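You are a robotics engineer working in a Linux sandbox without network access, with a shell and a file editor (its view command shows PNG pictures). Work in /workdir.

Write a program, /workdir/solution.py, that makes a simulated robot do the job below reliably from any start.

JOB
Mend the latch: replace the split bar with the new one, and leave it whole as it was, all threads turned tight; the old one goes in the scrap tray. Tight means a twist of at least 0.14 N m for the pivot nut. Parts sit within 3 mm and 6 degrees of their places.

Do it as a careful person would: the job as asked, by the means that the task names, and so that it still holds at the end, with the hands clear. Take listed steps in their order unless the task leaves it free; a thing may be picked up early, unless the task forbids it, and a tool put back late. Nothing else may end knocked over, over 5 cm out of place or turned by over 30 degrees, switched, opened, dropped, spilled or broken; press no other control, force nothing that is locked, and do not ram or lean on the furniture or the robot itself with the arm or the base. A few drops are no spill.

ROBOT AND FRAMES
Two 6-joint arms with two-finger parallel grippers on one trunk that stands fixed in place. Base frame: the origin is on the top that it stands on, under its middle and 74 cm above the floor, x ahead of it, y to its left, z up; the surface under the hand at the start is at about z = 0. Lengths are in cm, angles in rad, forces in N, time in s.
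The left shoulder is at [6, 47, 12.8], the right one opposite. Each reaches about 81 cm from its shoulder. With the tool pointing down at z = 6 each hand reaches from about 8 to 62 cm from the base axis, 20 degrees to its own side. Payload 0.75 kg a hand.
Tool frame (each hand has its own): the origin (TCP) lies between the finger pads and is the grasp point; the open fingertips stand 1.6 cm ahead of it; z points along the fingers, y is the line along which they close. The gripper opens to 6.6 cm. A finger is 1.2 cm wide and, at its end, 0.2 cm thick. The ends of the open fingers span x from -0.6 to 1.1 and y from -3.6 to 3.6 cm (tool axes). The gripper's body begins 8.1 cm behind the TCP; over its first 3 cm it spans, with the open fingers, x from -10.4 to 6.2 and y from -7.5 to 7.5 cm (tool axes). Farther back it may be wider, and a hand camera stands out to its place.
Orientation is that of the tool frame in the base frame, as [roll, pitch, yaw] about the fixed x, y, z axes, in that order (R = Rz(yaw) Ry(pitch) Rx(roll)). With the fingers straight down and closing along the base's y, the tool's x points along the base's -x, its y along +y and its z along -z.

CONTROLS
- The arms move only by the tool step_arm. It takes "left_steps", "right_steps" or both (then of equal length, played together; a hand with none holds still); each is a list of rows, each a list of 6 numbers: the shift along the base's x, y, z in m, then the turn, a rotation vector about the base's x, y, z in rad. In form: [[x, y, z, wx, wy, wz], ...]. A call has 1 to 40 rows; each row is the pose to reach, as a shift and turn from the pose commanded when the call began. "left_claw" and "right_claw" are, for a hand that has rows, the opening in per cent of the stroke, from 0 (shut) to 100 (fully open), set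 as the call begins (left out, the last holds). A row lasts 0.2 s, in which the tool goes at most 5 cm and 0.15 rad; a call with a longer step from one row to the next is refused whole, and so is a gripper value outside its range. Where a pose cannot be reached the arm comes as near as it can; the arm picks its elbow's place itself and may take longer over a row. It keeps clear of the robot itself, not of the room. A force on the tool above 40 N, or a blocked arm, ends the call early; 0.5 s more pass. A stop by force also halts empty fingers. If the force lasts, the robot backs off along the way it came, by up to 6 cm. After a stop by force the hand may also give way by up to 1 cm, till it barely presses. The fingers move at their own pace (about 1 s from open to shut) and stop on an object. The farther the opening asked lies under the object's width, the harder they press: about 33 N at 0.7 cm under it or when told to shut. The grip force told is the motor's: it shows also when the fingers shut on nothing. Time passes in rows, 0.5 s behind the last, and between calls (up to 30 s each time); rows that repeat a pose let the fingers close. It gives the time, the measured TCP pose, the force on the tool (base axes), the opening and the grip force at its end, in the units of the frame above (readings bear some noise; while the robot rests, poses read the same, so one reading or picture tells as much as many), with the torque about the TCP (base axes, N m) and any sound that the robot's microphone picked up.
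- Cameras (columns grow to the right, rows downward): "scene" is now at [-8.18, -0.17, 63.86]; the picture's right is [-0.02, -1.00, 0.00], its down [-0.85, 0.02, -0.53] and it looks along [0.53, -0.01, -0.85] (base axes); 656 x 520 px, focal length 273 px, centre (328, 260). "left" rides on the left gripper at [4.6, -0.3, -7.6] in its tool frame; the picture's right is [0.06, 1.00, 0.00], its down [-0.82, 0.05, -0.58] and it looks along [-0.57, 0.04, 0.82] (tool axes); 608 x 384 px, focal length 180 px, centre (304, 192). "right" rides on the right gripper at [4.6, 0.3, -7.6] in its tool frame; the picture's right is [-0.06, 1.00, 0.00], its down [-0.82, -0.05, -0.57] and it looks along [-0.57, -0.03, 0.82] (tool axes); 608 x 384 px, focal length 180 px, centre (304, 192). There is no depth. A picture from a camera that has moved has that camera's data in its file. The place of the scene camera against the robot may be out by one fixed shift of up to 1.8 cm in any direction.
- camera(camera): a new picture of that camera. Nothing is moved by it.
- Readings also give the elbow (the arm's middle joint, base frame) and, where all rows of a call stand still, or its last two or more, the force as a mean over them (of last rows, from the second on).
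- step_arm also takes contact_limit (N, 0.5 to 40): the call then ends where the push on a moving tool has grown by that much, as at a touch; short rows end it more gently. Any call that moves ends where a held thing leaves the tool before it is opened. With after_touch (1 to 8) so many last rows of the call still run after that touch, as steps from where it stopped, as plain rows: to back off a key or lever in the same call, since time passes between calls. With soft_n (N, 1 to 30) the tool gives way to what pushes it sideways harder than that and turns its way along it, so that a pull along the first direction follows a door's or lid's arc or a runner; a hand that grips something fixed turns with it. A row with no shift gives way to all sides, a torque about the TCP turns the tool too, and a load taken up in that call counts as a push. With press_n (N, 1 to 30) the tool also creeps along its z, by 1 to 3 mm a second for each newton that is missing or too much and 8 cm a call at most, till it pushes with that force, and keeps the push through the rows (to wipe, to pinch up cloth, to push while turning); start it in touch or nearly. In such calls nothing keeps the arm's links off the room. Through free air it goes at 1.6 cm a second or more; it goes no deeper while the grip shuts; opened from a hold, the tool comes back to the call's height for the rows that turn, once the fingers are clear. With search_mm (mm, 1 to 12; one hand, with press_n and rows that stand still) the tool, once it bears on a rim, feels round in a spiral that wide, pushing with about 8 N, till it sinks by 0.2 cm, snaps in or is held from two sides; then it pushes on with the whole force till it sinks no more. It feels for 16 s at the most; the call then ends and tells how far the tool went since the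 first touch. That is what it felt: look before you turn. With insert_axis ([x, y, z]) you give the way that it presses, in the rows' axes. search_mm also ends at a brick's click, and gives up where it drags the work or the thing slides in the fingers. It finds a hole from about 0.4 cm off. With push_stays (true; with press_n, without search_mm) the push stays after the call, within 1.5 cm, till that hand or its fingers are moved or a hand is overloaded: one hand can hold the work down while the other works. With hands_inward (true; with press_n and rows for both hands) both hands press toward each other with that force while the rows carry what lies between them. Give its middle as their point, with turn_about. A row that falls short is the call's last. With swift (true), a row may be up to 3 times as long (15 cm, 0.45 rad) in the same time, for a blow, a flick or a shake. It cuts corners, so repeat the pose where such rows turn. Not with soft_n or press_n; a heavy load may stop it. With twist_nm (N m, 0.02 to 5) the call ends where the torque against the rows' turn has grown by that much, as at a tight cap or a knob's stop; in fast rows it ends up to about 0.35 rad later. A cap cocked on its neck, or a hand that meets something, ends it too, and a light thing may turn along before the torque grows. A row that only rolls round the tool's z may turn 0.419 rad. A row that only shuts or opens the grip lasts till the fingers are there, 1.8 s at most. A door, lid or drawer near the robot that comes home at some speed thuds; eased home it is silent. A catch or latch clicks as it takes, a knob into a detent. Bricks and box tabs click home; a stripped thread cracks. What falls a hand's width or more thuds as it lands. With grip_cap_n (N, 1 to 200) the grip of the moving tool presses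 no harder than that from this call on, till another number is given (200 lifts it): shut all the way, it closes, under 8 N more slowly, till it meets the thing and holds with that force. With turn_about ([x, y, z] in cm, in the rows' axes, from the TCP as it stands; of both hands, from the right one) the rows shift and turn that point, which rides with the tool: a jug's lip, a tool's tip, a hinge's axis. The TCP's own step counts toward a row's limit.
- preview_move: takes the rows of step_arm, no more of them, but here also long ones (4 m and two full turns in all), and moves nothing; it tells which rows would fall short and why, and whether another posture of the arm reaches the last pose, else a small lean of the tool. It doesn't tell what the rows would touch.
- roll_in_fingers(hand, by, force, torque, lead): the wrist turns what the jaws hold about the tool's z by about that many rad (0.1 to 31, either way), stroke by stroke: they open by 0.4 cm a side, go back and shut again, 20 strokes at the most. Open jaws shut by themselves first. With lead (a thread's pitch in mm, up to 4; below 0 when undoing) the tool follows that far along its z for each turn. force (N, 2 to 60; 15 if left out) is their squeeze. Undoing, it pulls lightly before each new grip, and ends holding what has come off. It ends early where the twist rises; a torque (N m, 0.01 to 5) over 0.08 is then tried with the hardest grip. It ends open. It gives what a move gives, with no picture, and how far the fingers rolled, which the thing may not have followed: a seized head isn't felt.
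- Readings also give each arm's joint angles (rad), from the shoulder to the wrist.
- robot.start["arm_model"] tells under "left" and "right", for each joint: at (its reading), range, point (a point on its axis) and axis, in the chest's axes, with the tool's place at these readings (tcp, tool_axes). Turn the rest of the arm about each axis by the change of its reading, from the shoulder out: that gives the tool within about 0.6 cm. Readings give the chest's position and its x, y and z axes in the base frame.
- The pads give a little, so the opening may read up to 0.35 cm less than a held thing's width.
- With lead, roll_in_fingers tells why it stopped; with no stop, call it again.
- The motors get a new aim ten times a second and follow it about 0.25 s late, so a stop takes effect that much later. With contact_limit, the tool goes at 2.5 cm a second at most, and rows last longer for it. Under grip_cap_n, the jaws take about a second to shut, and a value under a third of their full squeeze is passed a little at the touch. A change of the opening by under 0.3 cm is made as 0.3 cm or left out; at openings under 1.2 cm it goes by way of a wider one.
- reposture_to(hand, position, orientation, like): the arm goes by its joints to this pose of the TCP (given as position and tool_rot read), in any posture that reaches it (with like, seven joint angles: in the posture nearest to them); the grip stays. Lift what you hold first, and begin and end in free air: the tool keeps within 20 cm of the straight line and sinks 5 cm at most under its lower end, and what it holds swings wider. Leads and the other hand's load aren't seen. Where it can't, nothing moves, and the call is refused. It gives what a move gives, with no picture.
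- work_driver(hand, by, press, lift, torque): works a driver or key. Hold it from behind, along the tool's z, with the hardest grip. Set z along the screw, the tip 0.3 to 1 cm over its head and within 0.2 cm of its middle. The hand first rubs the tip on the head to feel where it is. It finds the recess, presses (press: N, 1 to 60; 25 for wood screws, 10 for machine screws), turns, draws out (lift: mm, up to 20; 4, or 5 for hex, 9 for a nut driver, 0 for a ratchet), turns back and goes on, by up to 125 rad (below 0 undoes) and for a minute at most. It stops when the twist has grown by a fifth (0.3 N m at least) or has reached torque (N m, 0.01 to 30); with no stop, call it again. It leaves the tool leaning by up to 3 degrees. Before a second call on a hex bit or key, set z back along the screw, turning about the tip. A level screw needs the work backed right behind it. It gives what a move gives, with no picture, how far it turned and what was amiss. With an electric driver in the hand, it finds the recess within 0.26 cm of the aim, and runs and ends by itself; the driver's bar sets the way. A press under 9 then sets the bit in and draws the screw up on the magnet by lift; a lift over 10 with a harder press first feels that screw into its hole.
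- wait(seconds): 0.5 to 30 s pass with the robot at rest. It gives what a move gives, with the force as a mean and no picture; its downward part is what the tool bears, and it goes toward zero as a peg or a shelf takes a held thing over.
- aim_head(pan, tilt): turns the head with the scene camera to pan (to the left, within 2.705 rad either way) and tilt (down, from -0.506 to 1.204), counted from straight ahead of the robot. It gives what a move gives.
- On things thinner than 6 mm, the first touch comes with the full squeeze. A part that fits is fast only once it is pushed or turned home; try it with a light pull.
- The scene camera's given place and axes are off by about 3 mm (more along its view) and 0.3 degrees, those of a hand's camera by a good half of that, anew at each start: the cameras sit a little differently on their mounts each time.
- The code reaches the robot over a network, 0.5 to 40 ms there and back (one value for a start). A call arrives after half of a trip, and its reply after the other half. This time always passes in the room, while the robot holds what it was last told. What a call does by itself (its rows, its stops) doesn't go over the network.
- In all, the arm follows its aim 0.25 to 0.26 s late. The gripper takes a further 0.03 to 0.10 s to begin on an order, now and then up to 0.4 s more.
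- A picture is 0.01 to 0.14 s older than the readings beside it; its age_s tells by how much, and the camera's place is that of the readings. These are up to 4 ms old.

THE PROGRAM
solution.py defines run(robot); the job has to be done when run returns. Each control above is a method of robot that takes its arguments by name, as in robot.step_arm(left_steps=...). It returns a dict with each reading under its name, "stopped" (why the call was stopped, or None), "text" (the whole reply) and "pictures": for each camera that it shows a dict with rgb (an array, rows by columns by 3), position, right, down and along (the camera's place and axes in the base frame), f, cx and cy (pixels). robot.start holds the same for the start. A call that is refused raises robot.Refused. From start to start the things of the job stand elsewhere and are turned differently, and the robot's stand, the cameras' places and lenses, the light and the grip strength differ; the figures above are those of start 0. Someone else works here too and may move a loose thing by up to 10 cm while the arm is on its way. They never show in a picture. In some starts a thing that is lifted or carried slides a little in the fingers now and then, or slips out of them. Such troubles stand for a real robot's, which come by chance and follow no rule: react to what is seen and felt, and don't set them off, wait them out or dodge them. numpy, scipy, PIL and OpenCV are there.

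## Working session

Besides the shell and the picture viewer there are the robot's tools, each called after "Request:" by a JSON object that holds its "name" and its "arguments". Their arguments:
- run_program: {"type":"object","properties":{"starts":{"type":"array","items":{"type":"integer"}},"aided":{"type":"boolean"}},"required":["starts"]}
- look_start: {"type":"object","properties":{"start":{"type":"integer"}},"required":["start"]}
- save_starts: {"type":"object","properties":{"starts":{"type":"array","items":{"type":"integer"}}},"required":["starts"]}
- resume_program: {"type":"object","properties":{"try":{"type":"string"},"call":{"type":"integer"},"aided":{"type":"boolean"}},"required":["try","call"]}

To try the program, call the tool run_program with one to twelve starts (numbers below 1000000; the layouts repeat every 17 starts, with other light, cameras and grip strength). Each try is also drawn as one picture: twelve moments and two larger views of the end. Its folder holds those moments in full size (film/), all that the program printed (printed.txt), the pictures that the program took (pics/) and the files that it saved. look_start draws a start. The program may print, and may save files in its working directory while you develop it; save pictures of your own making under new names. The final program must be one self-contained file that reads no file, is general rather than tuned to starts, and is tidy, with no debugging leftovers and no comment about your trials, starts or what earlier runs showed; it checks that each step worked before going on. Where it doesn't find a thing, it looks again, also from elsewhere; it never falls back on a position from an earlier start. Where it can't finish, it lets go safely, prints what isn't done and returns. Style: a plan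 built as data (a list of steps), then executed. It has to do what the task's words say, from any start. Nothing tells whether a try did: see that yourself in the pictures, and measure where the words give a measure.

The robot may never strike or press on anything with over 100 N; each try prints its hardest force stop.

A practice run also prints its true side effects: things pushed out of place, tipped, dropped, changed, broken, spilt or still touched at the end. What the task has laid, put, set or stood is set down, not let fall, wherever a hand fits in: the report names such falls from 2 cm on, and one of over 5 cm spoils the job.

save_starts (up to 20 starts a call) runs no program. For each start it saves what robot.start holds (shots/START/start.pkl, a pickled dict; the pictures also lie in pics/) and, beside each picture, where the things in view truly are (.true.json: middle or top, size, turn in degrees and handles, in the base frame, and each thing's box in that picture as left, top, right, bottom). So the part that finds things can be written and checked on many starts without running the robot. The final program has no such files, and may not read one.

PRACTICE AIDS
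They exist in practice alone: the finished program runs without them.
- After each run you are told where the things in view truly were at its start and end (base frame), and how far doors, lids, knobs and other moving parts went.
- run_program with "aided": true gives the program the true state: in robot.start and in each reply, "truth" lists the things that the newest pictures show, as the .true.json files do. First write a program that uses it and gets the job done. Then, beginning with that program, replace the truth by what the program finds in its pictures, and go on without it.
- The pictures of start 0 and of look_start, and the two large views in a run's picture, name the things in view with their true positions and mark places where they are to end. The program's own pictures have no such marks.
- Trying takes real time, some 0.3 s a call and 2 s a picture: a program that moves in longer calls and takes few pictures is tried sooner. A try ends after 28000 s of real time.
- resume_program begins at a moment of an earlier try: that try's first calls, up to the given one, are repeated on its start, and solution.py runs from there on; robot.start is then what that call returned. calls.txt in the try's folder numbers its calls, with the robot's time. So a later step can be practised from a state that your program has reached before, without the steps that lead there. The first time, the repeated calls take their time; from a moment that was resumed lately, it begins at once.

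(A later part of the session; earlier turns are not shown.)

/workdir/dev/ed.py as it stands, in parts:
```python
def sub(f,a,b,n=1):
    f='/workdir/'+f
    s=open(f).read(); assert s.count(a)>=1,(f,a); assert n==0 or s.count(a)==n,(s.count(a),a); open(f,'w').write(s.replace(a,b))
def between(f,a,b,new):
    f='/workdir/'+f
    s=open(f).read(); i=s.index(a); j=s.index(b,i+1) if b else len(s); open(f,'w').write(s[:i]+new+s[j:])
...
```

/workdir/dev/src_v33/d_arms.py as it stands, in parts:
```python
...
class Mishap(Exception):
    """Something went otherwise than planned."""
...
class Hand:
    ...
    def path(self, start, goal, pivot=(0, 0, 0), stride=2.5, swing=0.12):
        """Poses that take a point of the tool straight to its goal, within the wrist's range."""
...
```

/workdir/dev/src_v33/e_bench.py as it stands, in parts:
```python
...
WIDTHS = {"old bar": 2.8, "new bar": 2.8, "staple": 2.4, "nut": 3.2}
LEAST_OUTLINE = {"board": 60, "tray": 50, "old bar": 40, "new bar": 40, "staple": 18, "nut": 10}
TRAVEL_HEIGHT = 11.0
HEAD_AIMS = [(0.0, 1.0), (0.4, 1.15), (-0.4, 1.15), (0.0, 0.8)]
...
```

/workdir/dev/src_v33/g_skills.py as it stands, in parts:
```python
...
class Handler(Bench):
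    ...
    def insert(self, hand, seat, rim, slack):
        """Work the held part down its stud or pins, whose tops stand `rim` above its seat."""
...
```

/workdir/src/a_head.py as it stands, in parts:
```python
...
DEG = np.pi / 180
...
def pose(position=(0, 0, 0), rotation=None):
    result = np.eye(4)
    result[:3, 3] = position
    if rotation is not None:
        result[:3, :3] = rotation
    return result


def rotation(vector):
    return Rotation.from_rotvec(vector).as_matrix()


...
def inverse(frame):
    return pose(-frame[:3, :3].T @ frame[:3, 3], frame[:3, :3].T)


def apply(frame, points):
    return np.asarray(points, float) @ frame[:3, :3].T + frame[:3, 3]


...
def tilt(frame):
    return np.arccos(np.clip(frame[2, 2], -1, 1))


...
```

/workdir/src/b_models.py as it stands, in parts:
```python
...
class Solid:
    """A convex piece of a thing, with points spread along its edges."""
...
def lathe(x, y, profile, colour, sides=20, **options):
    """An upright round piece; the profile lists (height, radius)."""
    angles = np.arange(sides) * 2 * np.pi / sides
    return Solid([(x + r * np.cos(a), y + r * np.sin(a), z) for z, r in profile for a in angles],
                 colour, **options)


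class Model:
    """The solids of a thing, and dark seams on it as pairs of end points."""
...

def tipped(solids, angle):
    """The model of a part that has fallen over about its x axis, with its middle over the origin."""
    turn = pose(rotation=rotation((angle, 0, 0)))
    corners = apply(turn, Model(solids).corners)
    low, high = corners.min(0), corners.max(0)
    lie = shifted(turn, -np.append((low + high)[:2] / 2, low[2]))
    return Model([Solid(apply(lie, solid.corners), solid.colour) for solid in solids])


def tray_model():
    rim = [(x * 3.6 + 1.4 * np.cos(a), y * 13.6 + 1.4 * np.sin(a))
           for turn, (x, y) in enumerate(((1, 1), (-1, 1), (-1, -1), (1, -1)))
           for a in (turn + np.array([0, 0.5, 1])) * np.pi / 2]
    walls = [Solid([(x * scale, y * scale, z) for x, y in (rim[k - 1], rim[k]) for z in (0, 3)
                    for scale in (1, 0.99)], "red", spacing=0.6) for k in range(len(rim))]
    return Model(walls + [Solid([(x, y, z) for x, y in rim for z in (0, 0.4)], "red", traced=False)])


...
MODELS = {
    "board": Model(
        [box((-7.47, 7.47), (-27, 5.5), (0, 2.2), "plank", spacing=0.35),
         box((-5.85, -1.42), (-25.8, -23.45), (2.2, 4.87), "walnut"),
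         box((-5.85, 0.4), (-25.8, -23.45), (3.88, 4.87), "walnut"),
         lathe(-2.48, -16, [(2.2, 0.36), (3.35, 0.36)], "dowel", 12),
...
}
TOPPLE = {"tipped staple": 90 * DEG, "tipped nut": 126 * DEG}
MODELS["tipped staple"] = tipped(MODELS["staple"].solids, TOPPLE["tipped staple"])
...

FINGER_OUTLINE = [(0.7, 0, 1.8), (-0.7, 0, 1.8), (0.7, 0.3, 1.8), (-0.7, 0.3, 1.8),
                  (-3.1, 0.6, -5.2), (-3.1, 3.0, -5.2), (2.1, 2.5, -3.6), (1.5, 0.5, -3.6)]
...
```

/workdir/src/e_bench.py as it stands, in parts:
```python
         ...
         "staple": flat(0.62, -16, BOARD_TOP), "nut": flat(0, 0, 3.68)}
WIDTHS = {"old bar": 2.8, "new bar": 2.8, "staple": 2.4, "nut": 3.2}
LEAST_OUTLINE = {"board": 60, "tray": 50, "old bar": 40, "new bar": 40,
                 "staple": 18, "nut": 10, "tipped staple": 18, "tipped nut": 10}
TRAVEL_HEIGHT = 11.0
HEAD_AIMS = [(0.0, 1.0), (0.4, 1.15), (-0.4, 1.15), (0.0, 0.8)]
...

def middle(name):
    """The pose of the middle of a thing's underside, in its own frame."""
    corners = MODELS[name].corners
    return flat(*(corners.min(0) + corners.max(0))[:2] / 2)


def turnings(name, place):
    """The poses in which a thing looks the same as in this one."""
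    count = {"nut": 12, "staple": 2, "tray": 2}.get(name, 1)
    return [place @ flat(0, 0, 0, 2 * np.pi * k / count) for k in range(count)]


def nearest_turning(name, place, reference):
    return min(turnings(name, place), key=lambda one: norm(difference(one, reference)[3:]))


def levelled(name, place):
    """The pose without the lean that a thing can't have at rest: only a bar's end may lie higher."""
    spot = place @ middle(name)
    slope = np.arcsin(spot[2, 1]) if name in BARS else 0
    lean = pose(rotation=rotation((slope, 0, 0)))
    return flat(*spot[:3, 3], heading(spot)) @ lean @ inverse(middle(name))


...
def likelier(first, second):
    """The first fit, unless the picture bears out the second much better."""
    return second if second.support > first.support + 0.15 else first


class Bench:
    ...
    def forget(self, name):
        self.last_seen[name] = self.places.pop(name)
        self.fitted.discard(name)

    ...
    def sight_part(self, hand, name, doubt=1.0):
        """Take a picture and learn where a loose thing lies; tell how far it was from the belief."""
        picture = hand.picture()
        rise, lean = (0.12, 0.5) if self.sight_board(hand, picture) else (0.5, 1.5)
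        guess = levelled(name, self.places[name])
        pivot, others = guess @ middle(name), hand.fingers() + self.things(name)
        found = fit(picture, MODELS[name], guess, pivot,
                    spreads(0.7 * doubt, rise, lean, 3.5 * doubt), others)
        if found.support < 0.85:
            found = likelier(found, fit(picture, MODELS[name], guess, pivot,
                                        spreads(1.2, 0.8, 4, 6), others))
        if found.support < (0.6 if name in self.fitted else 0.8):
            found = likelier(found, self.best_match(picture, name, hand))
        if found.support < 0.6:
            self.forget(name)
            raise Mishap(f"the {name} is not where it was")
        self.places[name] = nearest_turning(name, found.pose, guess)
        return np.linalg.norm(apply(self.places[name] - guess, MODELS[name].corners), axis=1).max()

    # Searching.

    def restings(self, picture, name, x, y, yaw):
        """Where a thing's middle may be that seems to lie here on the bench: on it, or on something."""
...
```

```bash
cd /workdir && for f in dev/sp.py dev/drops.py dev/bm.py dev/cand.py dev/harness.py dev/ed.py dev/l.py dev/s.sh dev/show.py dev/crops.py dev/t7.py; do echo "#### $f"; cat $f; done; cat /tmp/p1.py
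```

```text
#### dev/sp.py
"""sp.py RUNPREFIXES [-v]: redo the global search for dropped small parts in saved pictures"""
import sys,re,pickle,glob,cv2,time,os,numpy as np
from multiprocessing import Pool
cv2.setNumThreads(1)
exec('\n'.join(open(f).read() for f in sorted(glob.glob(os.environ.get('SRC','src')+'/*.py'))))
if os.environ.get('PATCH'): exec(open(os.environ['PATCH']).read())
M={**MODELS,**FINGERS}
class FH:
    def __init__(s,f): s.f=f
    def fingers(s): return s.f
TN={'nut':'pivot nut','staple':'latch staple'}
def setup(run,k):
    n,cam,name,guess,pivot,spread,others,carried=pickle.load(open('%s/fit_%03d.pkl'%(run,k),'rb'))
    d=pickle.load(open('%s/shot_%03d.pkl'%(run,n),'rb')); camname=list(d['pictures'])[0]
    pic=Picture(d['pictures'][camname],cam); name=name.split()[-1]
    b=Bench.__new__(Bench); b.hands=[]; b.fitted=set(); b.last_seen={}; b.places={a:p for a,p in others if a in MODELS and name not in a}
    fg=[(M[a],p) for a,p in others if a not in MODELS]
    return n,d,camname,pic,name,b,(FH(fg) if fg else None)
def job(a):
    run,k,stud,near=a
    n,d,camname,pic,name,b,h=setup(run,k)
    t=[t for t in d['truth'] if t['name']==TN[name]]
    b.near=near
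    t0=time.process_time(); rs=[]
    for form in (name,'tipped '+name):
        if form in MODELS: rs.append((b.best_match(pic,form,h),form))
    r,form=max(rs,key=lambda x:x[0].support); dt=time.process_time()-t0
    off=99; vis=False; tt=None
    if t:
        c=apply(b.places['board'],np.array(t[0]['centre'])-stud); tt=t[0]['tilt']
        px,dep=pic.project(c[None]); vis=bool(pic.inside(px,20).all() and not (h and cast(pic,px,h.fingers())[0][0]<dep[0]) and (not h or pic.camera[2,3]>22))
        if r.pose is not None:
            cs=MODELS[form].corners; off=norm(apply(r.pose,(cs.min(0)+cs.max(0))/2)-c)
    return dict(run=run[5:],n=n,k=k,name=name,cam=camname,vis=vis,tt=tt,form=form,sup=r.support,ext=r.extent,off=off,tilt=tilt(r.pose)/DEG if r.pose is not None else 0,dt=dt,sups=[x[0].support for x in rs])
def jobs(prefixes,per=5):
    out=[]
    for pre in prefixes.split(','):
      for run in sorted(glob.glob('runs/'+pre+'*')):
        log=open(run+'/log.txt').read()
        m=re.search(r'nut\[([^]]*)\]',log); stud=np.array([*map(float,m[1].split(',')[:2]),0])
        left=0; n=0; seen=set()
        for l in log.split('\n'):
            m=re.match(r'#(\d+) ',l)
            if m: n=int(m[1])
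            m=re.search(r' p \[([^]]*)\]',l)
            if m: last=np.array(m[1].split(',')[:2],float)
            m=re.match(r'Mishap: the (?:tipped )?(nut|staple) slipped',l)
            if m: left=per; what=m[1]; near=last
            if "claw': 0.0" in l or 'contact_limit' in l: left=0
            m=re.match(r' +fit(\d+) (?:tipped )?(nut|staple) ',l)
            if m and left and m[2]==what and n not in seen:
                seen.add(n); left-=1; out.append((run,int(m[1]),stud,near))
    return out
if __name__=='__main__':
    with Pool() as p: res=p.map(job,jobs(sys.argv[1]),1)
    def verdict(r):
        if r['sup']<=0.72: return 'missed' if r['vis'] else 'none'
        return 'good' if r['off']<(1.2 if r['cam']!='scene' else 2.5) and (r['tt']>60)==('tipped' in r['form']) else 'WRONG'
    for r in res:
        v=verdict(r)
        if '-v' in sys.argv or v in ('missed','WRONG'): print('%-6s %s #%d fit%d %s %s true tilt %s: %s sup %s ext %.0f off %.1f tilt %.0f'%(v,r['run'],r['n'],r['k'],r['cam'],r['name'],r['tt'],r['form'],'/'.join('%.2f'%s for s in r['sups']),r['ext'],r['off'],r['tilt']))
    for c in ('hand','scene'): print(c,{v:sum(verdict(r)==v and (r['cam']=='scene')==(c=='scene') for r in res) for v in ('good','missed','WRONG','none')})
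    print('mean s %.1f'%np.mean([r['dt'] for r in res]))
#### dev/drops.py
WHAT = ('nut', 'staple')
_carry = Handler.carry
_done = set()
def carry(self, hand, target):
    name = hand.held
    key = (name, 'new bar' in self.fitted)
    if name in WHAT and key not in _done:
        _done.add(key)
        path = self.router.route(hand, raised(target, CARRY_HEIGHT[name]))
        k = RNG.integers(0, len(path))
        hand.follow(path[:k + 1])
        print('!! test drop of', name, 'at', self.place(name)[:3, 3])
        hand.follow(path[k + 1:k + 4] or [hand.tool], opening=hand.width + 0.9)
        hand.jaws(0)
    _carry(self, hand, target)
Handler.carry = carry
def run(robot):
    global RNG
    RNG = np.random.default_rng(int(robot.start['pictures']['scene']['rgb'].sum()))
    run_plan(robot, STATE)
#### dev/bm.py
"""bm.py RUNPREFIX [srcdir]: redo the global search for loose bars in saved pictures"""
import sys,re,pickle,glob,cv2,numpy as np
from multiprocessing import Pool
cv2.setNumThreads(1)
exec('\n'.join(open(f).read() for f in sorted(glob.glob((sys.argv[2] if len(sys.argv)>2 else 'src')+'/*.py'))))
M={**MODELS,**FINGERS}
class FH:
    def __init__(s,f): s.f=f
    def fingers(s): return s.f
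def job(a):
    run,k,place=a
    n,cam,name,guess,pivot,spread,others,carried=pickle.load(open('%s/fit_%03d.pkl'%(run,k),'rb'))
    d=pickle.load(open('%s/shot_%03d.pkl'%(run,n),'rb')); camname=list(d['pictures'])[0]
    pic=Picture(d['pictures'][camname],cam)
    b=Bench.__new__(Bench); b.hands=[]; b.fitted=set(); b.last_seen={}; b.places={a:p for a,p in others if a in MODELS}
    fg=[(M[a],p) for a,p in others if a not in MODELS]
    r=b.best_match(pic,name,FH(fg) if fg else None)
    if r.pose is None: return (run[5:],k,name,camname,0,99,0)
    return (run[5:],k,name,camname,r.support,norm((r.pose@middle(name)-place@middle(name))[:3,3]),abs(wrap(heading(r.pose)-heading(place)))/DEG)
jobs={}
for run in sorted(glob.glob('runs/'+sys.argv[1]+'*')):
    log=open(run+'/log.txt').read()
    for m in re.finditer(r'fit(\d+) (old bar|new bar) sup (\S+) ext (\S+) at \[([^]]*)\] yaw (\S+) tilt (\S+) change \[([^]]*)\] \[([^]]*)\]',log):
        k=int(m[1]); sup=float(m[3])
        if sup<0.75: continue
        n,cam,name,guess,pivot,spread,others,carried=pickle.load(open('%s/fit_%03d.pkl'%(run,k),'rb'))
        ch=np.r_[np.array(m[8].split(),float),np.array(m[9].split(),float)*DEG]
        place=pivot@pose(ch[:3],rotation(ch[3:]))@inverse(pivot)@guess
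        d=pickle.load(open('%s/shot_%03d.pkl'%(run,n),'rb'))
        tr=[t for t in d['truth'] if t['name']=={'old bar':'split bar'}.get(name,name)]
        if not tr or tr[0]['centre'][2]>3.0: continue
        if abs(wrap(heading(place)-(tr[0]['yaw']+90)*DEG))<1 and sup>jobs.get((run,n,name),(0,))[0]: jobs[run,n,name]=(sup,(run,k,place))
with Pool() as p: res=p.map(job,[j[1] for j in jobs.values()],1)
good=[r for r in res if r[4]>0.6 and r[5]<1 and r[6]<5]
bad=[r for r in res if r[4]>0.6 and r not in good]
print(len(res),'good',len(good),'not found',len(res)-len(good)-len(bad),'wrong',len(bad))
for r in bad: print('  %s fit%d %s %s sup %.2f off %.1f cm %.0f deg'%r)
#### dev/cand.py
import sys; sys.path.insert(0,'dev')
from sp import *
def cj(a):
    run,k,stud,near=a
    n,d,camname,pic,name,b,h=setup(run,k)
    t=[t for t in d['truth'] if t['name']==TN[name]]
    if not t: return None
    c=apply(b.places['board'],np.array(t[0]['centre'])-stud); px,dep=pic.project(c[None])
    if not (pic.inside(px,20).all() and not (h and cast(pic,px,h.fingers())[0][0]<dep[0]) and (not h or pic.camera[2,3]>22)): return None
    eye=pic.camera[:3,3]; c2=eye+(c-eye)*(eye[2]-1.3)/(eye[2]-c[2])
    cs=list(candidates(pic,MODELS[name],inverse(middle(name)),b.things(name)+(h.fingers() if h else []),[],near))
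    return run[5:],k,camname,name,[round(norm(np.array(x[:2])-c2[:2]),1) for x in cs]
if __name__=='__main__':
    with Pool() as p: res=[r for r in p.map(cj,jobs(sys.argv[1]),1) if r]
    for r in res:
        if not r[4] or r[4][0]>1.5: print(r)
    print(len(res),'first',sum(bool(r[4]) and r[4][0]<=1.5 for r in res),'any',sum(min(r[4] or [9])<=1.5 for r in res))
#### dev/harness.py

# ================= development harness (not part of the final program)
import pickle as _pk, time as _time, os as _os
np.set_printoptions(precision=2, suppress=True, linewidth=200)
_log = open('log.txt', 'w', buffering=1); _print = print
def print(*a):
    _print(*a, file=_log)
    if str(a[0]).startswith(('Mishap', 'Not done', '!!')): _print('#%d' % SPY.n, *a)
NAMES = {'split bar': 'old bar', 'new bar': 'new bar', 'latch staple': 'staple', 'pivot nut': 'nut', 'scrap tray': 'tray'}
BENCH_ = [None]; _seen = {}
def watch(truth):
    b = BENCH_[0]
    for t in truth:
        name = NAMES.get(t['name'])
        if not name or b is None: continue
        held = b.holder(name) is not None; c = np.array(t['centre']); old = _seen.get(name); _seen[name] = (c, held, t['tilt'])
        if old and not held and not old[1] and (norm(c - old[0]) > 1.6 or abs(t['tilt'] - old[2]) > 8): print('!! %s went %s -> %s tilt %s' % (name, old[0], c, t['tilt']))
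class Spy:
    def __init__(s, robot, start=None, n=0):
        s._r = robot; s.start = start or robot.start; s.Refused = robot.Refused; s.n = n; s.truth = []; s.last = dict(robot.start); s.shots = 0
    def __getattr__(s, name):
        f = getattr(s._r, name)
        def call(**kw):
            rep = f(**kw); s.n += 1
            s.last.update({k: v for k, v in rep.items() if k != 'pictures'})
            if name == 'camera':
                s.truth = rep.get('truth', []); s.shots += 1; watch(s.truth)
                tr = ' '.join('%s%s y%s t%s' % (t['name'].split()[-1] if 'bar' not in t['name'] else t['name'], t['centre'], t['yaw'], t.get('tilt')) for t in s.truth if t['name'] in ('split bar', 'new bar', 'latch staple', 'pivot nut', 'scrap tray'))
                print('#%d camera %s %s' % (s.n, kw['camera'], tr))
                d = dict(s.last); d['pictures'] = rep['pictures']; d['truth'] = s.truth
                if KEEP: _pk.dump(d, open('shot_%03d.pkl' % s.n, 'wb'))
                return rep
            h = 'left' if 'left_steps' in kw or kw.get('hand') == 'left' else 'right'
            rows = kw.get(h + '_steps')
            extra = {k: v for k, v in kw.items() if not k.endswith('_steps')}
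            txt = [l for l in rep['text'].split('\n') if not l.startswith(('t:', 'left_', 'right_', 'chest', 'head ', 'left joints', 'right joints'))]
            print('#%d %s t%.0f' % (s.n, h[0] if name == 'step_arm' else name, rep.get('t', 0)), ('%dx%s' % (len(rows), np.array(rows[-1]) * (100, 100, 100, 1, 1, 1))) if rows else '', extra or '',
                  'p', rep.get(h + '_position'), 'r', rep.get(h + '_tool_rot'), 'F', rep.get(h + '_wrist_force'), 'T', rep.get(h + '_ft_torque'), 'w', rep.get(h + '_width'), [t[:330] for t in txt] or '')
            return rep
        return call
KEEP = True
SPY = None
_fit = fit
def _draw(pic, r, sc=1.5):
    im = cv2.resize(np.clip(pic.rgb[..., ::-1] - 6, 0, 255).astype('u1'), None, fx=sc, fy=sc, interpolation=cv2.INTER_CUBIC)
    if hasattr(r, 'debug'):
        o, px, dist, st, miss = r.debug
        for p, n, d, s, m in zip(px, o.normal, dist, st, miss):
            q = (p + n * (d - m) + .5) * sc - .5
            cv2.circle(im, tuple((q * 16).astype(int)), 16, (0, 255, 0) if s > .5 and abs(m) < 1 else ((0, 0, 255) if s <= .5 else (255, 0, 255)), -1, cv2.LINE_AA, 4)
    return im
_count = [0]
def fit(picture, model, guess, pivot, spread, others=(), carried=(), **kw):
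    r = _fit(picture, model, guess, pivot, spread, others, carried, **kw)
    name = [k for k, m in MODELS.items() if m is model][0]
    _count[0] += 1
    c = r.pose @ middle(name) if name != 'board' else r.pose
    print('     fit%d %s sup %.2f ext %.0f at %s yaw %.1f tilt %.1f change %s %s' % (_count[0], name, r.support, r.extent, c[:3, 3], heading(c) / DEG, tilt(c) / DEG, getattr(r, 'change', np.zeros(6))[:3], getattr(r, 'change', np.zeros(6))[3:] / DEG))
    if KEEP:
        cv2.imwrite('fit_%03d.jpg' % _count[0], _draw(picture, r))
        mn = lambda things: [([k for k, m in {**MODELS, **FINGERS}.items() if m is t][0], p) for t, p in things]
        _pk.dump((SPY.n, picture.camera, name, guess, pivot, spread, mn(others), mn(carried)), open('fit_%03d.pkl' % _count[0], 'wb'))
    return r
def save_state(b, tag):
    st = dict(start={k: v for k, v in SPY.start.items()}, last=dict(SPY.last), n=SPY.n, bench={k: v for k, v in b.__dict__.items() if k not in ('robot', 'hands', 'router')},
              hands=[{k: v for k, v in h.__dict__.items() if k != 'robot'} for h in b.hands])
    _pk.dump(st, open('state_%03d.pkl' % SPY.n, 'wb')); print('=== state', SPY.n, tag)
def open_bench(robot, state=None):
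    global SPY
    if state is None:
        SPY = Spy(robot); return Mender(SPY)
    st = _pk.loads(state)
    SPY = Spy(robot, st['start'], st['n']); SPY.last = st['last']
    b = Mender(SPY); b.__dict__.update(st['bench'])
    for h, d in zip(b.hands, st['hands']): h.__dict__.update(d)
    return b

def run_plan(robot, state=None, first=0, last=99):
    import traceback
    b = open_bench(robot, state)
    t0 = _time.time(); BENCH_[0] = b
    for number, (title, action, arguments) in list(enumerate(PLAN))[first:last]:
        ok = carry_out(b, action, arguments)
        print('@@@ step', number, title, 'OK' if ok else 'FAILED', 'calls', SPY.n, 'real %.0f s' % (_time.time() - t0))
        if not ok:
            succeeds(b, Mender.recover, True); print('Not done', title)
            return
        save_state(b, 'after step %d' % number)
    _print('ALL DONE', [h.heard for h in b.hands])
#### dev/ed.py
def sub(f,a,b,n=1):
    f='/workdir/'+f
    s=open(f).read(); assert s.count(a)>=1,(f,a); assert n==0 or s.count(a)==n,(s.count(a),a); open(f,'w').write(s.replace(a,b))
def between(f,a,b,new):
    f='/workdir/'+f
    s=open(f).read(); i=s.index(a); j=s.index(b,i+1) if b else len(s); open(f,'w').write(s[:i]+new+s[j:])
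A='src/a_head.py'; B='src/b_models.py'; C='src/c_vision.py'; D='src/d_arms.py'; E='src/e_bench.py'; F='src/f_routes.py'; G='src/g_skills.py'; H='src/h_plan.py'
#### dev/l.py
#!/usr/bin/env python3
"""l.py RUN FROM TO [things,comma] [width]: the log between two call numbers, compactly"""
import sys, re, glob, os
run, a, b = sys.argv[1], int(sys.argv[2]), int(sys.argv[3])
only = sys.argv[4].split(',') if len(sys.argv) > 4 else None
width = int(sys.argv[5]) if len(sys.argv) > 5 else 190
d = sorted(glob.glob('/workdir/runs/' + run) or glob.glob('/workdir/runs/' + run + '*'))[0]
f = d + '/log.txt' if os.path.exists(d + '/log.txt') else d + '/printed.txt'
n = 0
for l in open(f):
    m = re.match(r'#(\d+) ', l)
    if m: n = int(m.group(1))
    if not a <= n <= b or l.startswith('==='): continue
    l = re.sub(r'\s+', ' ', l.strip()).replace('[ ', '[').replace(' ]', ']').replace(', ', ',')
    l = re.sub(r'; the commanded pose.*| change .*|\((left|right) hand\)| \[\]$', '', l)
    l = re.sub(r'(\d\.\d\d)\d{4,}', r'\1', l); l = re.sub(r"'(left|right)_claw'", 'claw', l); l = l.replace('-0. ', '0 ').replace('0. ', '0 ')
    if ' camera ' in l and only:
        l = re.sub(r' (new bar|staple|nut|split bar|tray)\[[^]]*\] y\S+ t\S+', lambda m: m.group(0) if m.group(1) in only else '', l)
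    if l.startswith('fit'):
        if only and 'board' not in only and ' board ' in l:
            if float(re.search(r'sup (\S+)', l).group(1)) > 0.78: continue
        l = '   ' + l
    elif not os.environ.get('T'): l = re.sub(r' T \[[^]]*\]', '', l)
    print(l[:width])
#### dev/s.sh
#!/bin/bash
# summary of runs
for d in "$@"; do for r in runs/$d*; do echo -n "== ${r#runs/} "; f=$r/log.txt; [ -f $f ] || f=$r/printed.txt; grep -hE "^Mishap|^!!|@@@|heard|Traceback|Error|^Not done|stopped in row.*(blocked|above|40)" $f | sed -E 's/^(#[0-9]+) .*heard: ([^]]*)\]/\1 \2/; s/^@@@ step ([0-9]+) .* OK calls ([0-9]+) real ([0-9]+) s/[\1 #\2]/;s/^@@@ step ([0-9]+) .* FAILED calls ([0-9]+) real ([0-9]+) s/[\1 FAILED #\2]/; s/Mishap: the/M:/' | cut -c1-140 | tr '\n' ' '; echo; done; done
#### dev/show.py
"""show.py run k [k...]: redo saved fits with the current source and draw them to v/a.png"""
import sys; sys.path.insert(0,'dev')
from t9 import *
import os
if os.environ.get('PATCH'): exec(os.environ['PATCH']); M.update(MODELS)
def drawfit(pic, r, sc=1.5):
    im = cv2.resize(np.clip(pic.rgb[..., ::-1] - 6, 0, 255).astype('u1'), None, fx=sc, fy=sc, interpolation=cv2.INTER_CUBIC)
    if hasattr(r, 'debug'):
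        o, px, dist, st, miss = r.debug
        for p, n, d, s, m in zip(px, o.normal, dist, st, miss):
            q = (p + n * (d - m) + .5) * sc - .5
            cv2.circle(im, tuple((q * 16).astype(int)), 18, (0, 255, 0) if s > .5 and abs(m) < 1.3 else ((0, 0, 255) if s <= .5 else (255, 0, 255)), -1, cv2.LINE_AA, 4)
    return im
if __name__=='__main__':
    ims=[]
    for k in sys.argv[2:]:
        pic,r,name=load(sys.argv[1],int(k)); im=drawfit(pic,r,1.3)
        cv2.putText(im,'%s %s sup %.2f ext %.0f'%(k,name,r.support,r.extent),(5,18),0,0.6,(0,255,255),1); ims.append(im)
    mont(ims,'v/a.png',2,1)
#### dev/crops.py
"""crops.py thing RUN:SHOT...: enlarged crops round a thing"""
import sys,pickle,cv2,numpy as np; sys.path.insert(0,'dev'); from mont import mont
ims=[]
for a in sys.argv[1:]:
    thing,run,n=a.split(':')
    d=pickle.load(open('runs/%s/shot_%03d.pkl'%(run,int(n)),'rb')); p=list(d['pictures'].values())[0]
    t=[t for t in d['truth'] if thing in t['name']][0]
    v=np.array(t['centre'])-p['position']; z=v@p['along']; c=np.array([p['cx']+p['f']*(v@p['right'])/z,p['cy']+p['f']*(v@p['down'])/z]).astype(int)
    h=int(max(30,p['f']*8/z)); im=np.pad(p['rgb'][...,::-1],((h+50,h+50),(h+50,h+50),(0,0)))[c[1]+50:c[1]+50+2*h,c[0]+50:c[0]+50+2*h]
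    im=cv2.resize(im,(380,380),interpolation=cv2.INTER_CUBIC); cv2.putText(im,'%s %s t%s'%(run[4:],n,t['tilt']),(4,16),0,0.55,(0,255,255),1); ims.append(im)
mont(ims,'v/a.png',4,1)
#### dev/t7.py
# offline test of the router on the saved starts
import sys, pickle, json, glob, time
exec('\n'.join(open(f).read() for f in sorted(glob.glob('/workdir/src/*.py'))))
np.set_printoptions(precision=1, suppress=True, linewidth=200)
class R: pass
def bench(s):
    r = R(); r.start = pickle.load(open(f'/workdir/shots/{s}/start.pkl', 'rb'))
    b = Mender(r)
    d = {x['name']: x for x in json.load(open(f'/workdir/shots/{s}/pics/000_scene.true.json'))['things']}
    board = flat(*d['pivot nut']['centre'][:2])
    b.places = {'board': board, **{n: board @ SEATS[n] for n in b.fitted}}
    b.places['tray'] = flat(*d['scrap tray']['centre'][:2], 0, (d['scrap tray']['yaw'] + 180) * DEG)
    b.places['new bar'] = flat(*d['new bar']['centre'][:2], 0, (d['new bar']['yaw'] + 90) * DEG) @ inverse(middle('new bar'))
    return b
def show(p, n):
    c = p @ middle(n); return '(%.0f,%.0f,%.0f°)' % (c[0, 3], c[1, 3], heading(c) / DEG)
def move(b, n, targets, purpose):
    out = []
    for _ in range(3):
        t0 = time.time()
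        h, g, t = b.router.next_leg(n, targets, purpose)
        h.held, h.hold = n, inverse(g); h.read = raised(b.places[n], CARRY_HEIGHT[n]) @ g
        t1 = time.time()
        path = b.router.route(h, raised(t, CARRY_HEIGHT[n]))
        cr = max(b.router.crowding(apply(p @ h.hold, MODELS[n].solids[0].corners)) for p in path)
        out.append('%s g%.0f/%.0f roll %.1f>%.1f ->%s n%d crowd %.1f strain %.2f [%.1fs %.1fs]' % (h.name[0], -g[1, 3], wrap(heading(g) - np.pi) / DEG, h.roll(path[0]), h.roll(path[-1]), show(t, n), len(path), cr, max(h.strain(p) for p in path), t1 - t0, time.time() - t1))
        h.held = None; b.places[n] = t; b.fitted.discard(n)
        if any(t is x for x in targets): break
    print('   ', n, ' | '.join(out))
if __name__ == '__main__':
  for s in range(17):
    b = bench(s); board = b.places['board']
    print(s, board[:2, 3], 'new', show(b.places['new bar'], 'new bar'))
    b.places['nut'] = board @ ASIDE['nut']
    move(b, 'staple', [board @ ASIDE['staple'] @ flat(0, 0, 0, a) for a in (0, np.pi)], "move")
    move(b, 'old bar', [b.places['tray'] @ flat(0, 0, 0.4, a) @ inverse(middle('old bar')) for a in (0, np.pi)], "move")
    move(b, 'new bar', [board @ flat(0, 0, 2.2, SWING)], "mount")
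SMALL=('nut','staple','tipped nut','tipped staple')
LEVELS={'nut':(0,2.2,3.0,4.2),'staple':(0,2.2,3.2),'tipped nut':(0,2.2),'tipped staple':(0,2.2)}
def restings(self,picture,name,x,y,yaw):
    eye = picture.camera[:3, 3]
    for level in LEVELS[name]:
        yield flat(*(eye + ((x, y, 1) - eye) * (1 - level / (eye[2] - 1)))[:2], level, yaw)
Bench.restings=restings
def best_match(self, picture, name, hand=None):
        model, resting = MODELS[name], inverse(middle(name))
        others = self.things(name) + (hand.fingers() if hand else [])
        spread = spreads(1, 0.4, float(os.environ.get('LEAN',8)), 10)
        best = Fit(None)
        for x, y, yaw in candidates(picture, model, resting, others, [], self.near):
            for turn in (0,) if name in ("nut", "staple") else (0, np.pi):
                for pivot in self.restings(picture, name, x, y, yaw + turn):
                    found = fit(picture, model, pivot @ resting, pivot, spread, others)
                    if found.extent > LEAST_OUTLINE[name] * (1 if hand else 0.4) and found.support > best.support: best=found
            if best.support > 0.85:
                break
        return best
Bench.best_match=best_match
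```

```bash
cd /workdir && export OMP_NUM_THREADS=1 OPENBLAS_NUM_THREADS=1 && time PATCH=/tmp/p1.py python3 dev/sp.py 033 -v | cut -c1-150
```

```text
good   033_start0 #92 fit21 left nut true tilt 0: nut sup 1.00/0.67 ext 25 off 0.5 tilt 3
good   033_start0 #94 fit24 left nut true tilt 0: nut sup 0.90/0.57 ext 27 off 0.0 tilt 0
good   033_start0 #96 fit26 left nut true tilt 0: nut sup 0.86/0.71 ext 30 off 0.1 tilt 1
good   033_start0 #124 fit41 left staple true tilt 13: staple sup 0.91/0.67 ext 84 off 0.4 tilt 5
good   033_start0 #126 fit45 left staple true tilt 13: staple sup 0.94/0.63 ext 81 off 0.1 tilt 9
good   033_start0 #129 fit52 left staple true tilt 13: staple sup 0.94/0.66 ext 99 off 0.0 tilt 11
good   033_start0 #249 fit139 left staple true tilt 13: staple sup 0.95/0.56 ext 53 off 0.4 tilt 13
good   033_start0 #252 fit142 scene staple true tilt 13: staple sup 0.89/0.71 ext 34 off 0.3 tilt 8
good   033_start0 #254 fit145 scene staple true tilt 13: staple sup 0.84/0.74 ext 35 off 0.3 tilt 8
good   033_start0 #256 fit148 scene staple true tilt 13: staple sup 0.86/0.74 ext 36 off 0.2 tilt 16
good   033_start0 #258 fit152 left staple true tilt 13: staple sup 0.94/0.70 ext 77 off 0.2 tilt 12
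WRONG  033_start10 #96 fit19 left nut true tilt 0: tipped nut sup 0.76/0.83 ext 15 off 0.7 tilt 4
good   033_start10 #98 fit25 left nut true tilt 0: nut sup 0.99/0.67 ext 30 off 0.2 tilt 1
good   033_start10 #101 fit27 left nut true tilt 0: nut sup 0.97/0.49 ext 33 off 0.2 tilt 2
good   033_start10 #129 fit41 right staple true tilt 90: tipped staple sup 0.70/0.87 ext 64 off 0.2 tilt 1
good   033_start10 #132 fit44 scene staple true tilt 90: tipped staple sup 0.77/0.91 ext 45 off 0.1 tilt 2
good   033_start10 #134 fit47 scene staple true tilt 90: tipped staple sup 0.75/0.93 ext 49 off 0.1 tilt 1
good   033_start10 #136 fit50 scene staple true tilt 90: tipped staple sup 0.78/0.94 ext 46 off 0.2 tilt 2
WRONG  033_start10 #138 fit54 left staple true tilt 90: tipped staple sup 0.76/0.90 ext 22 off 4.1 tilt 2
good   033_start11 #90 fit19 left nut true tilt 27: nut sup 0.87/0.76 ext 22 off 0.4 tilt 10
WRONG  033_start11 #93 fit23 scene nut true tilt 27: tipped nut sup 0.93/0.93 ext 10 off 2.7 tilt 1
good   033_start11 #95 fit26 scene nut true tilt 27: nut sup 0.92/0.78 ext 9 off 0.9 tilt 0
WRONG  033_start11 #97 fit29 scene nut true tilt 27: tipped nut sup 0.82/0.91 ext 15 off 0.5 tilt 2
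WRONG  033_start11 #99 fit33 left nut true tilt 27: tipped nut sup 0.95/0.97 ext 18 off 0.4 tilt 6
good   033_start13 #84 fit23 left nut true tilt 0: nut sup 0.84/0.59 ext 21 off 0.1 tilt 0
good   033_start13 #86 fit29 left nut true tilt 0: nut sup 0.81/0.61 ext 24 off 0.4 tilt 3
good   033_start13 #88 fit37 left nut true tilt 0: nut sup 0.90/0.80 ext 31 off 0.1 tilt 2
good   033_start13 #117 fit53 left staple true tilt 0: staple sup 0.88/0.72 ext 87 off 0.1 tilt 2
good   033_start13 #119 fit57 left staple true tilt 0: staple sup 0.85/0.66 ext 90 off 0.1 tilt 2
good   033_start13 #122 fit63 left staple true tilt 0: staple sup 0.87/0.66 ext 140 off 0.2 tilt 4
good   033_start13 #229 fit147 left staple true tilt 0: staple sup 0.72/0.50 ext 51 off 0.1 tilt 1
good   033_start13 #232 fit153 scene staple true tilt 0: staple sup 0.77/0.67 ext 22 off 0.2 tilt 4
good   033_start13 #234 fit156 scene staple true tilt 0: staple sup 0.77/0.66 ext 21 off 1.0 tilt 3
good   033_start13 #236 fit161 scene staple true tilt 0: staple sup 0.89/0.66 ext 22 off 1.2 tilt 3
good   033_start13 #238 fit166 left staple true tilt 0: staple sup 0.80/0.65 ext 60 off 0.1 tilt 5
good   033_start13 #348 fit288 left nut true tilt 0: nut sup 1.00/0.94 ext 10 off 0.0 tilt 0
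good   033_start13 #351 fit291 scene nut true tilt 0: nut sup 0.99/0.79 ext 8 off 0.1 tilt 0
good   033_start13 #353 fit294 left nut true tilt 0: nut sup 0.90/0.78 ext 27 off 0.1 tilt 1
good   033_start13 #355 fit296 left nut true tilt 0: nut sup 0.88/0.58 ext 31 off 0.1 tilt 1
good   033_start15 #91 fit16 left nut true tilt 0: nut sup 1.00/0.40 ext 24 off 0.1 tilt 1
good   033_start15 #93 fit19 left nut true tilt 0: nut sup 0.93/0.63 ext 28 off 0.1 tilt 2
good   033_start15 #95 fit21 left nut true tilt 0: nut sup 0.85/0.60 ext 30 off 0.1 tilt 1
good   033_start15 #119 fit34 left staple true tilt 0: staple sup 0.95/0.77 ext 70 off 0.2 tilt 3
good   033_start15 #136 fit46 left staple true tilt 13: staple sup 0.93/0.64 ext 56 off 0.3 tilt 11
good   033_start15 #139 fit49 scene staple true tilt 13: staple sup 0.87/0.67 ext 25 off 0.1 tilt 3
good   033_start15 #141 fit52 scene staple true tilt 13: staple sup 0.85/0.68 ext 25 off 0.2 tilt 3
good   033_start15 #143 fit55 scene staple true tilt 13: staple sup 0.92/0.72 ext 33 off 0.2 tilt 6
good   033_start15 #145 fit60 left staple true tilt 13: staple sup 0.92/0.67 ext 63 off 0.3 tilt 8
good   033_start15 #271 fit189 left staple true tilt 13: staple sup 0.86/0.51 ext 63 off 0.2 tilt 6
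good   033_start15 #274 fit194 scene staple true tilt 13: staple sup 0.81/0.66 ext 26 off 0.1 tilt 2
good   033_start15 #276 fit197 scene staple true tilt 13: staple sup 0.91/0.71 ext 32 off 1.3 tilt 5
good   033_start15 #278 fit200 scene staple true tilt 13: staple sup 0.84/0.66 ext 27 off 0.3 tilt 4
good   033_start15 #280 fit205 left staple true tilt 13: staple sup 0.88/0.61 ext 74 off 0.2 tilt 7
good   033_start15 #367 fit286 left nut true tilt 0: nut sup 1.00/0.61 ext 26 off 0.1 tilt 1
good   033_start15 #370 fit289 scene nut true tilt 0: nut sup 1.00/0.99 ext 7 off 1.8 tilt 1
good   033_start15 #385 fit295 left nut true tilt 0: nut sup 0.92/0.57 ext 26 off 0.1 tilt 2
WRONG  033_start15 #388 fit298 scene nut true tilt 0: nut sup 1.00/0.99 ext 5 off 2.9 tilt 1
WRONG  033_start15 #390 fit301 scene nut true tilt 0: nut sup 1.00/0.99 ext 5 off 2.8 tilt 1
WRONG  033_start15 #392 fit304 scene nut true tilt 0: nut sup 1.00/0.99 ext 6 off 3.1 tilt 1
good   033_start15 #394 fit308 left nut true tilt 0: nut sup 0.86/0.51 ext 28 off 0.1 tilt 1
good   033_start15 #415 fit325 left nut true tilt 0: nut sup 0.95/0.62 ext 26 off 0.2 tilt 1
good   033_start15 #418 fit328 scene nut true tilt 0: nut sup 1.00/0.99 ext 7 off 1.8 tilt 0
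WRONG  033_start3 #95 fit19 left nut true tilt 0: nut sup 0.92/0.48 ext 17 off 1.3 tilt 2
WRONG  033_start3 #98 fit24 scene nut true tilt 0: nut sup 0.84/0.55 ext 8 off 3.6 tilt 1
good   033_start3 #107 fit32 left nut true tilt 0: nut sup 0.76/0.56 ext 21 off 0.1 tilt 2
none   033_start3 #109 fit41 left nut true tilt 0: nut sup 0.68/0.50 ext 23 off 0.1 tilt 1
good   033_start3 #154 fit77 right staple true tilt 0: staple sup 0.84/0.66 ext 87 off 0.2 tilt 2
good   033_start3 #157 fit80 scene staple true tilt 0: staple sup 0.91/0.80 ext 29 off 0.2 tilt 3
good   033_start3 #159 fit83 scene staple true tilt 0: staple sup 0.80/0.73 ext 28 off 0.2 tilt 3
good   033_start3 #161 fit86 scene staple true tilt 0: staple sup 0.89/0.73 ext 33 off 0.2 tilt 4
good   033_start3 #163 fit91 left staple true tilt 0: staple sup 0.94/0.83 ext 50 off 0.4 tilt 4
good   033_start6 #90 fit19 left nut true tilt 0: nut sup 0.91/0.62 ext 16 off 0.1 tilt 0
good   033_start6 #99 fit25 left nut true tilt 0: nut sup 0.87/0.76 ext 26 off 0.0 tilt 1
good   033_start6 #104 fit27 left nut true tilt 0: nut sup 0.87/0.64 ext 30 off 0.1 tilt 1
good   033_start6 #136 fit41 right staple true tilt 0: staple sup 0.95/0.70 ext 72 off 0.1 tilt 3
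good   033_start6 #138 fit45 right staple true tilt 0: staple sup 0.79/0.62 ext 80 off 0.4 tilt 3
good   033_start6 #140 fit49 right staple true tilt 0: staple sup 0.82/0.58 ext 143 off 0.4 tilt 9
good   033_start6 #232 fit119 right staple true tilt 13: staple sup 0.82/0.61 ext 64 off 1.1 tilt 3
good   033_start6 #235 fit124 scene staple true tilt 13: staple sup 0.92/0.71 ext 32 off 0.1 tilt 4
good   033_start6 #237 fit127 scene staple true tilt 13: staple sup 0.86/0.71 ext 29 off 1.4 tilt 5
good   033_start6 #239 fit130 scene staple true tilt 13: staple sup 0.85/0.67 ext 28 off 1.3 tilt 4
good   033_start6 #241 fit134 left staple true tilt 13: staple sup 0.93/0.63 ext 28 off 0.1 tilt 4
good   033_start8 #89 fit19 left nut true tilt 126: tipped nut sup 0.73/0.75 ext 18 off 0.5 tilt 5
good   033_start8 #92 fit24 scene nut true tilt 126: tipped nut sup 0.85/0.92 ext 10 off 0.5 tilt 0
good   033_start8 #94 fit29 left nut true tilt 126: tipped nut sup 0.67/0.90 ext 34 off 0.4 tilt 7
good   033_start8 #97 fit36 left nut true tilt 126: tipped nut sup 0.65/0.98 ext 22 off 0.3 tilt 1
good   033_start8 #100 fit41 scene nut true tilt 126: tipped nut sup 0.83/0.93 ext 10 off 0.6 tilt 0
hand {'good': 49, 'missed': 0, 'WRONG': 4, 'none': 1}
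scene {'good': 27, 'missed': 0, 'WRONG': 6, 'none': 0}
mean s 2.3
real	1m41.520s
user	3m15.387s
sys	0m3.709s
```

```bash
cd /workdir && cat > /tmp/e.py <<'EOF'
import sys; sys.path.insert(0,'dev')
from ed import *
between(B,'def tipped(solids','def tray_model','''def lying(corners, turn):
    """The pose in which a thing that is turned by a rotation vector rests with its middle on the origin."""
    corners = corners @ rotation(turn).T
    low, high = corners.min(0), corners.max(0)
    return pose(-np.append((low + high)[:2] / 2, low[2]), rotation(turn))


def fallen_model(solids, turn):
    place = lying(Model(solids).corners, turn)
    return Model([Solid(apply(place, solid.corners), solid.colour) for solid in solids])


''')
between(B,'TOPPLE = {','FINGER_OUTLINE','''
# A part that has fallen over counts as a thing of its own; turning its +x side up leads back to upright.
FALLEN = {"tipped staple": "staple", "upended staple": "staple", "tipped nut": "nut"}
MODELS["tipped staple"] = fallen_model(MODELS["staple"].solids, (90 * DEG, 0, 0))
MODELS["upended staple"] = fallen_model(MODELS["staple"].solids, (0, 90 * DEG, 0))
MODELS["tipped nut"] = fallen_model([lathe(0, 0, [(0, 1.88), (0.35, 1.88)], "walnut"),
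                                     lathe(0, 0, [(0.35, 1.5), (2.1, 1.6), (2.5, 1.25)], "walnut")],
                                    (0, 115 * DEG, 0))

''')
between(E,'WIDTHS = {','TRAVEL_HEIGHT','''LEAST_OUTLINE = {"board": 60, "tray": 50, "old bar": 40, "new bar": 40, "staple": 18, "nut": 10}
''')
between(E,'def middle(name)','def turnings','''def forms(name):
    """The names of a thing for all ways in which it may lie, upright first."""
    part = FALLEN.get(name, name)
    return [part] + [form for form in FALLEN if FALLEN[form] == part]


def small(name):
    return len(forms(name)) > 1


def middle(name):
    """The pose of the middle of a thing's underside, in its own frame."""
    return inverse(lying(MODELS[name].corners, np.zeros(3)))


''')
between(E,'def levelled(name','    spot = place @ middle','''def levelled(name, place):
    """The pose without the slight lean that a thing can't have at rest, except along a bar."""
    if small(name) and tilt(place) > 8 * DEG:
        return place
''')
sub(E,'''        self.last_seen[name] = self.places.pop(name)
''','''        self.last_seen[forms(name)[0]] = self.places.pop(name) @ middle(name)
''')
between(E,'''        if found.support < (0.6 if name in self.fitted else 0.8):''','''        self.places[name] = nearest_turning(name, found.pose, guess)''','''        if found.support < (0.6 if name in self.fitted else 0.8):
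            form, match = self.search(picture, name, hand, pivot)
            found = likelier(found, match)
            if found is match and form != name and match.support > 0.72:
                self.forget(name)
                self.places[form] = match.pose
                raise Mishap(f"what seemed to be the {name} is the {form}")
        if found.support < 0.6 or found.model is not MODELS[name]:
            self.forget(name)
            raise Mishap(f"the {name} is not where it was")
''')
EOF
echo
```

```text
(no output)
```

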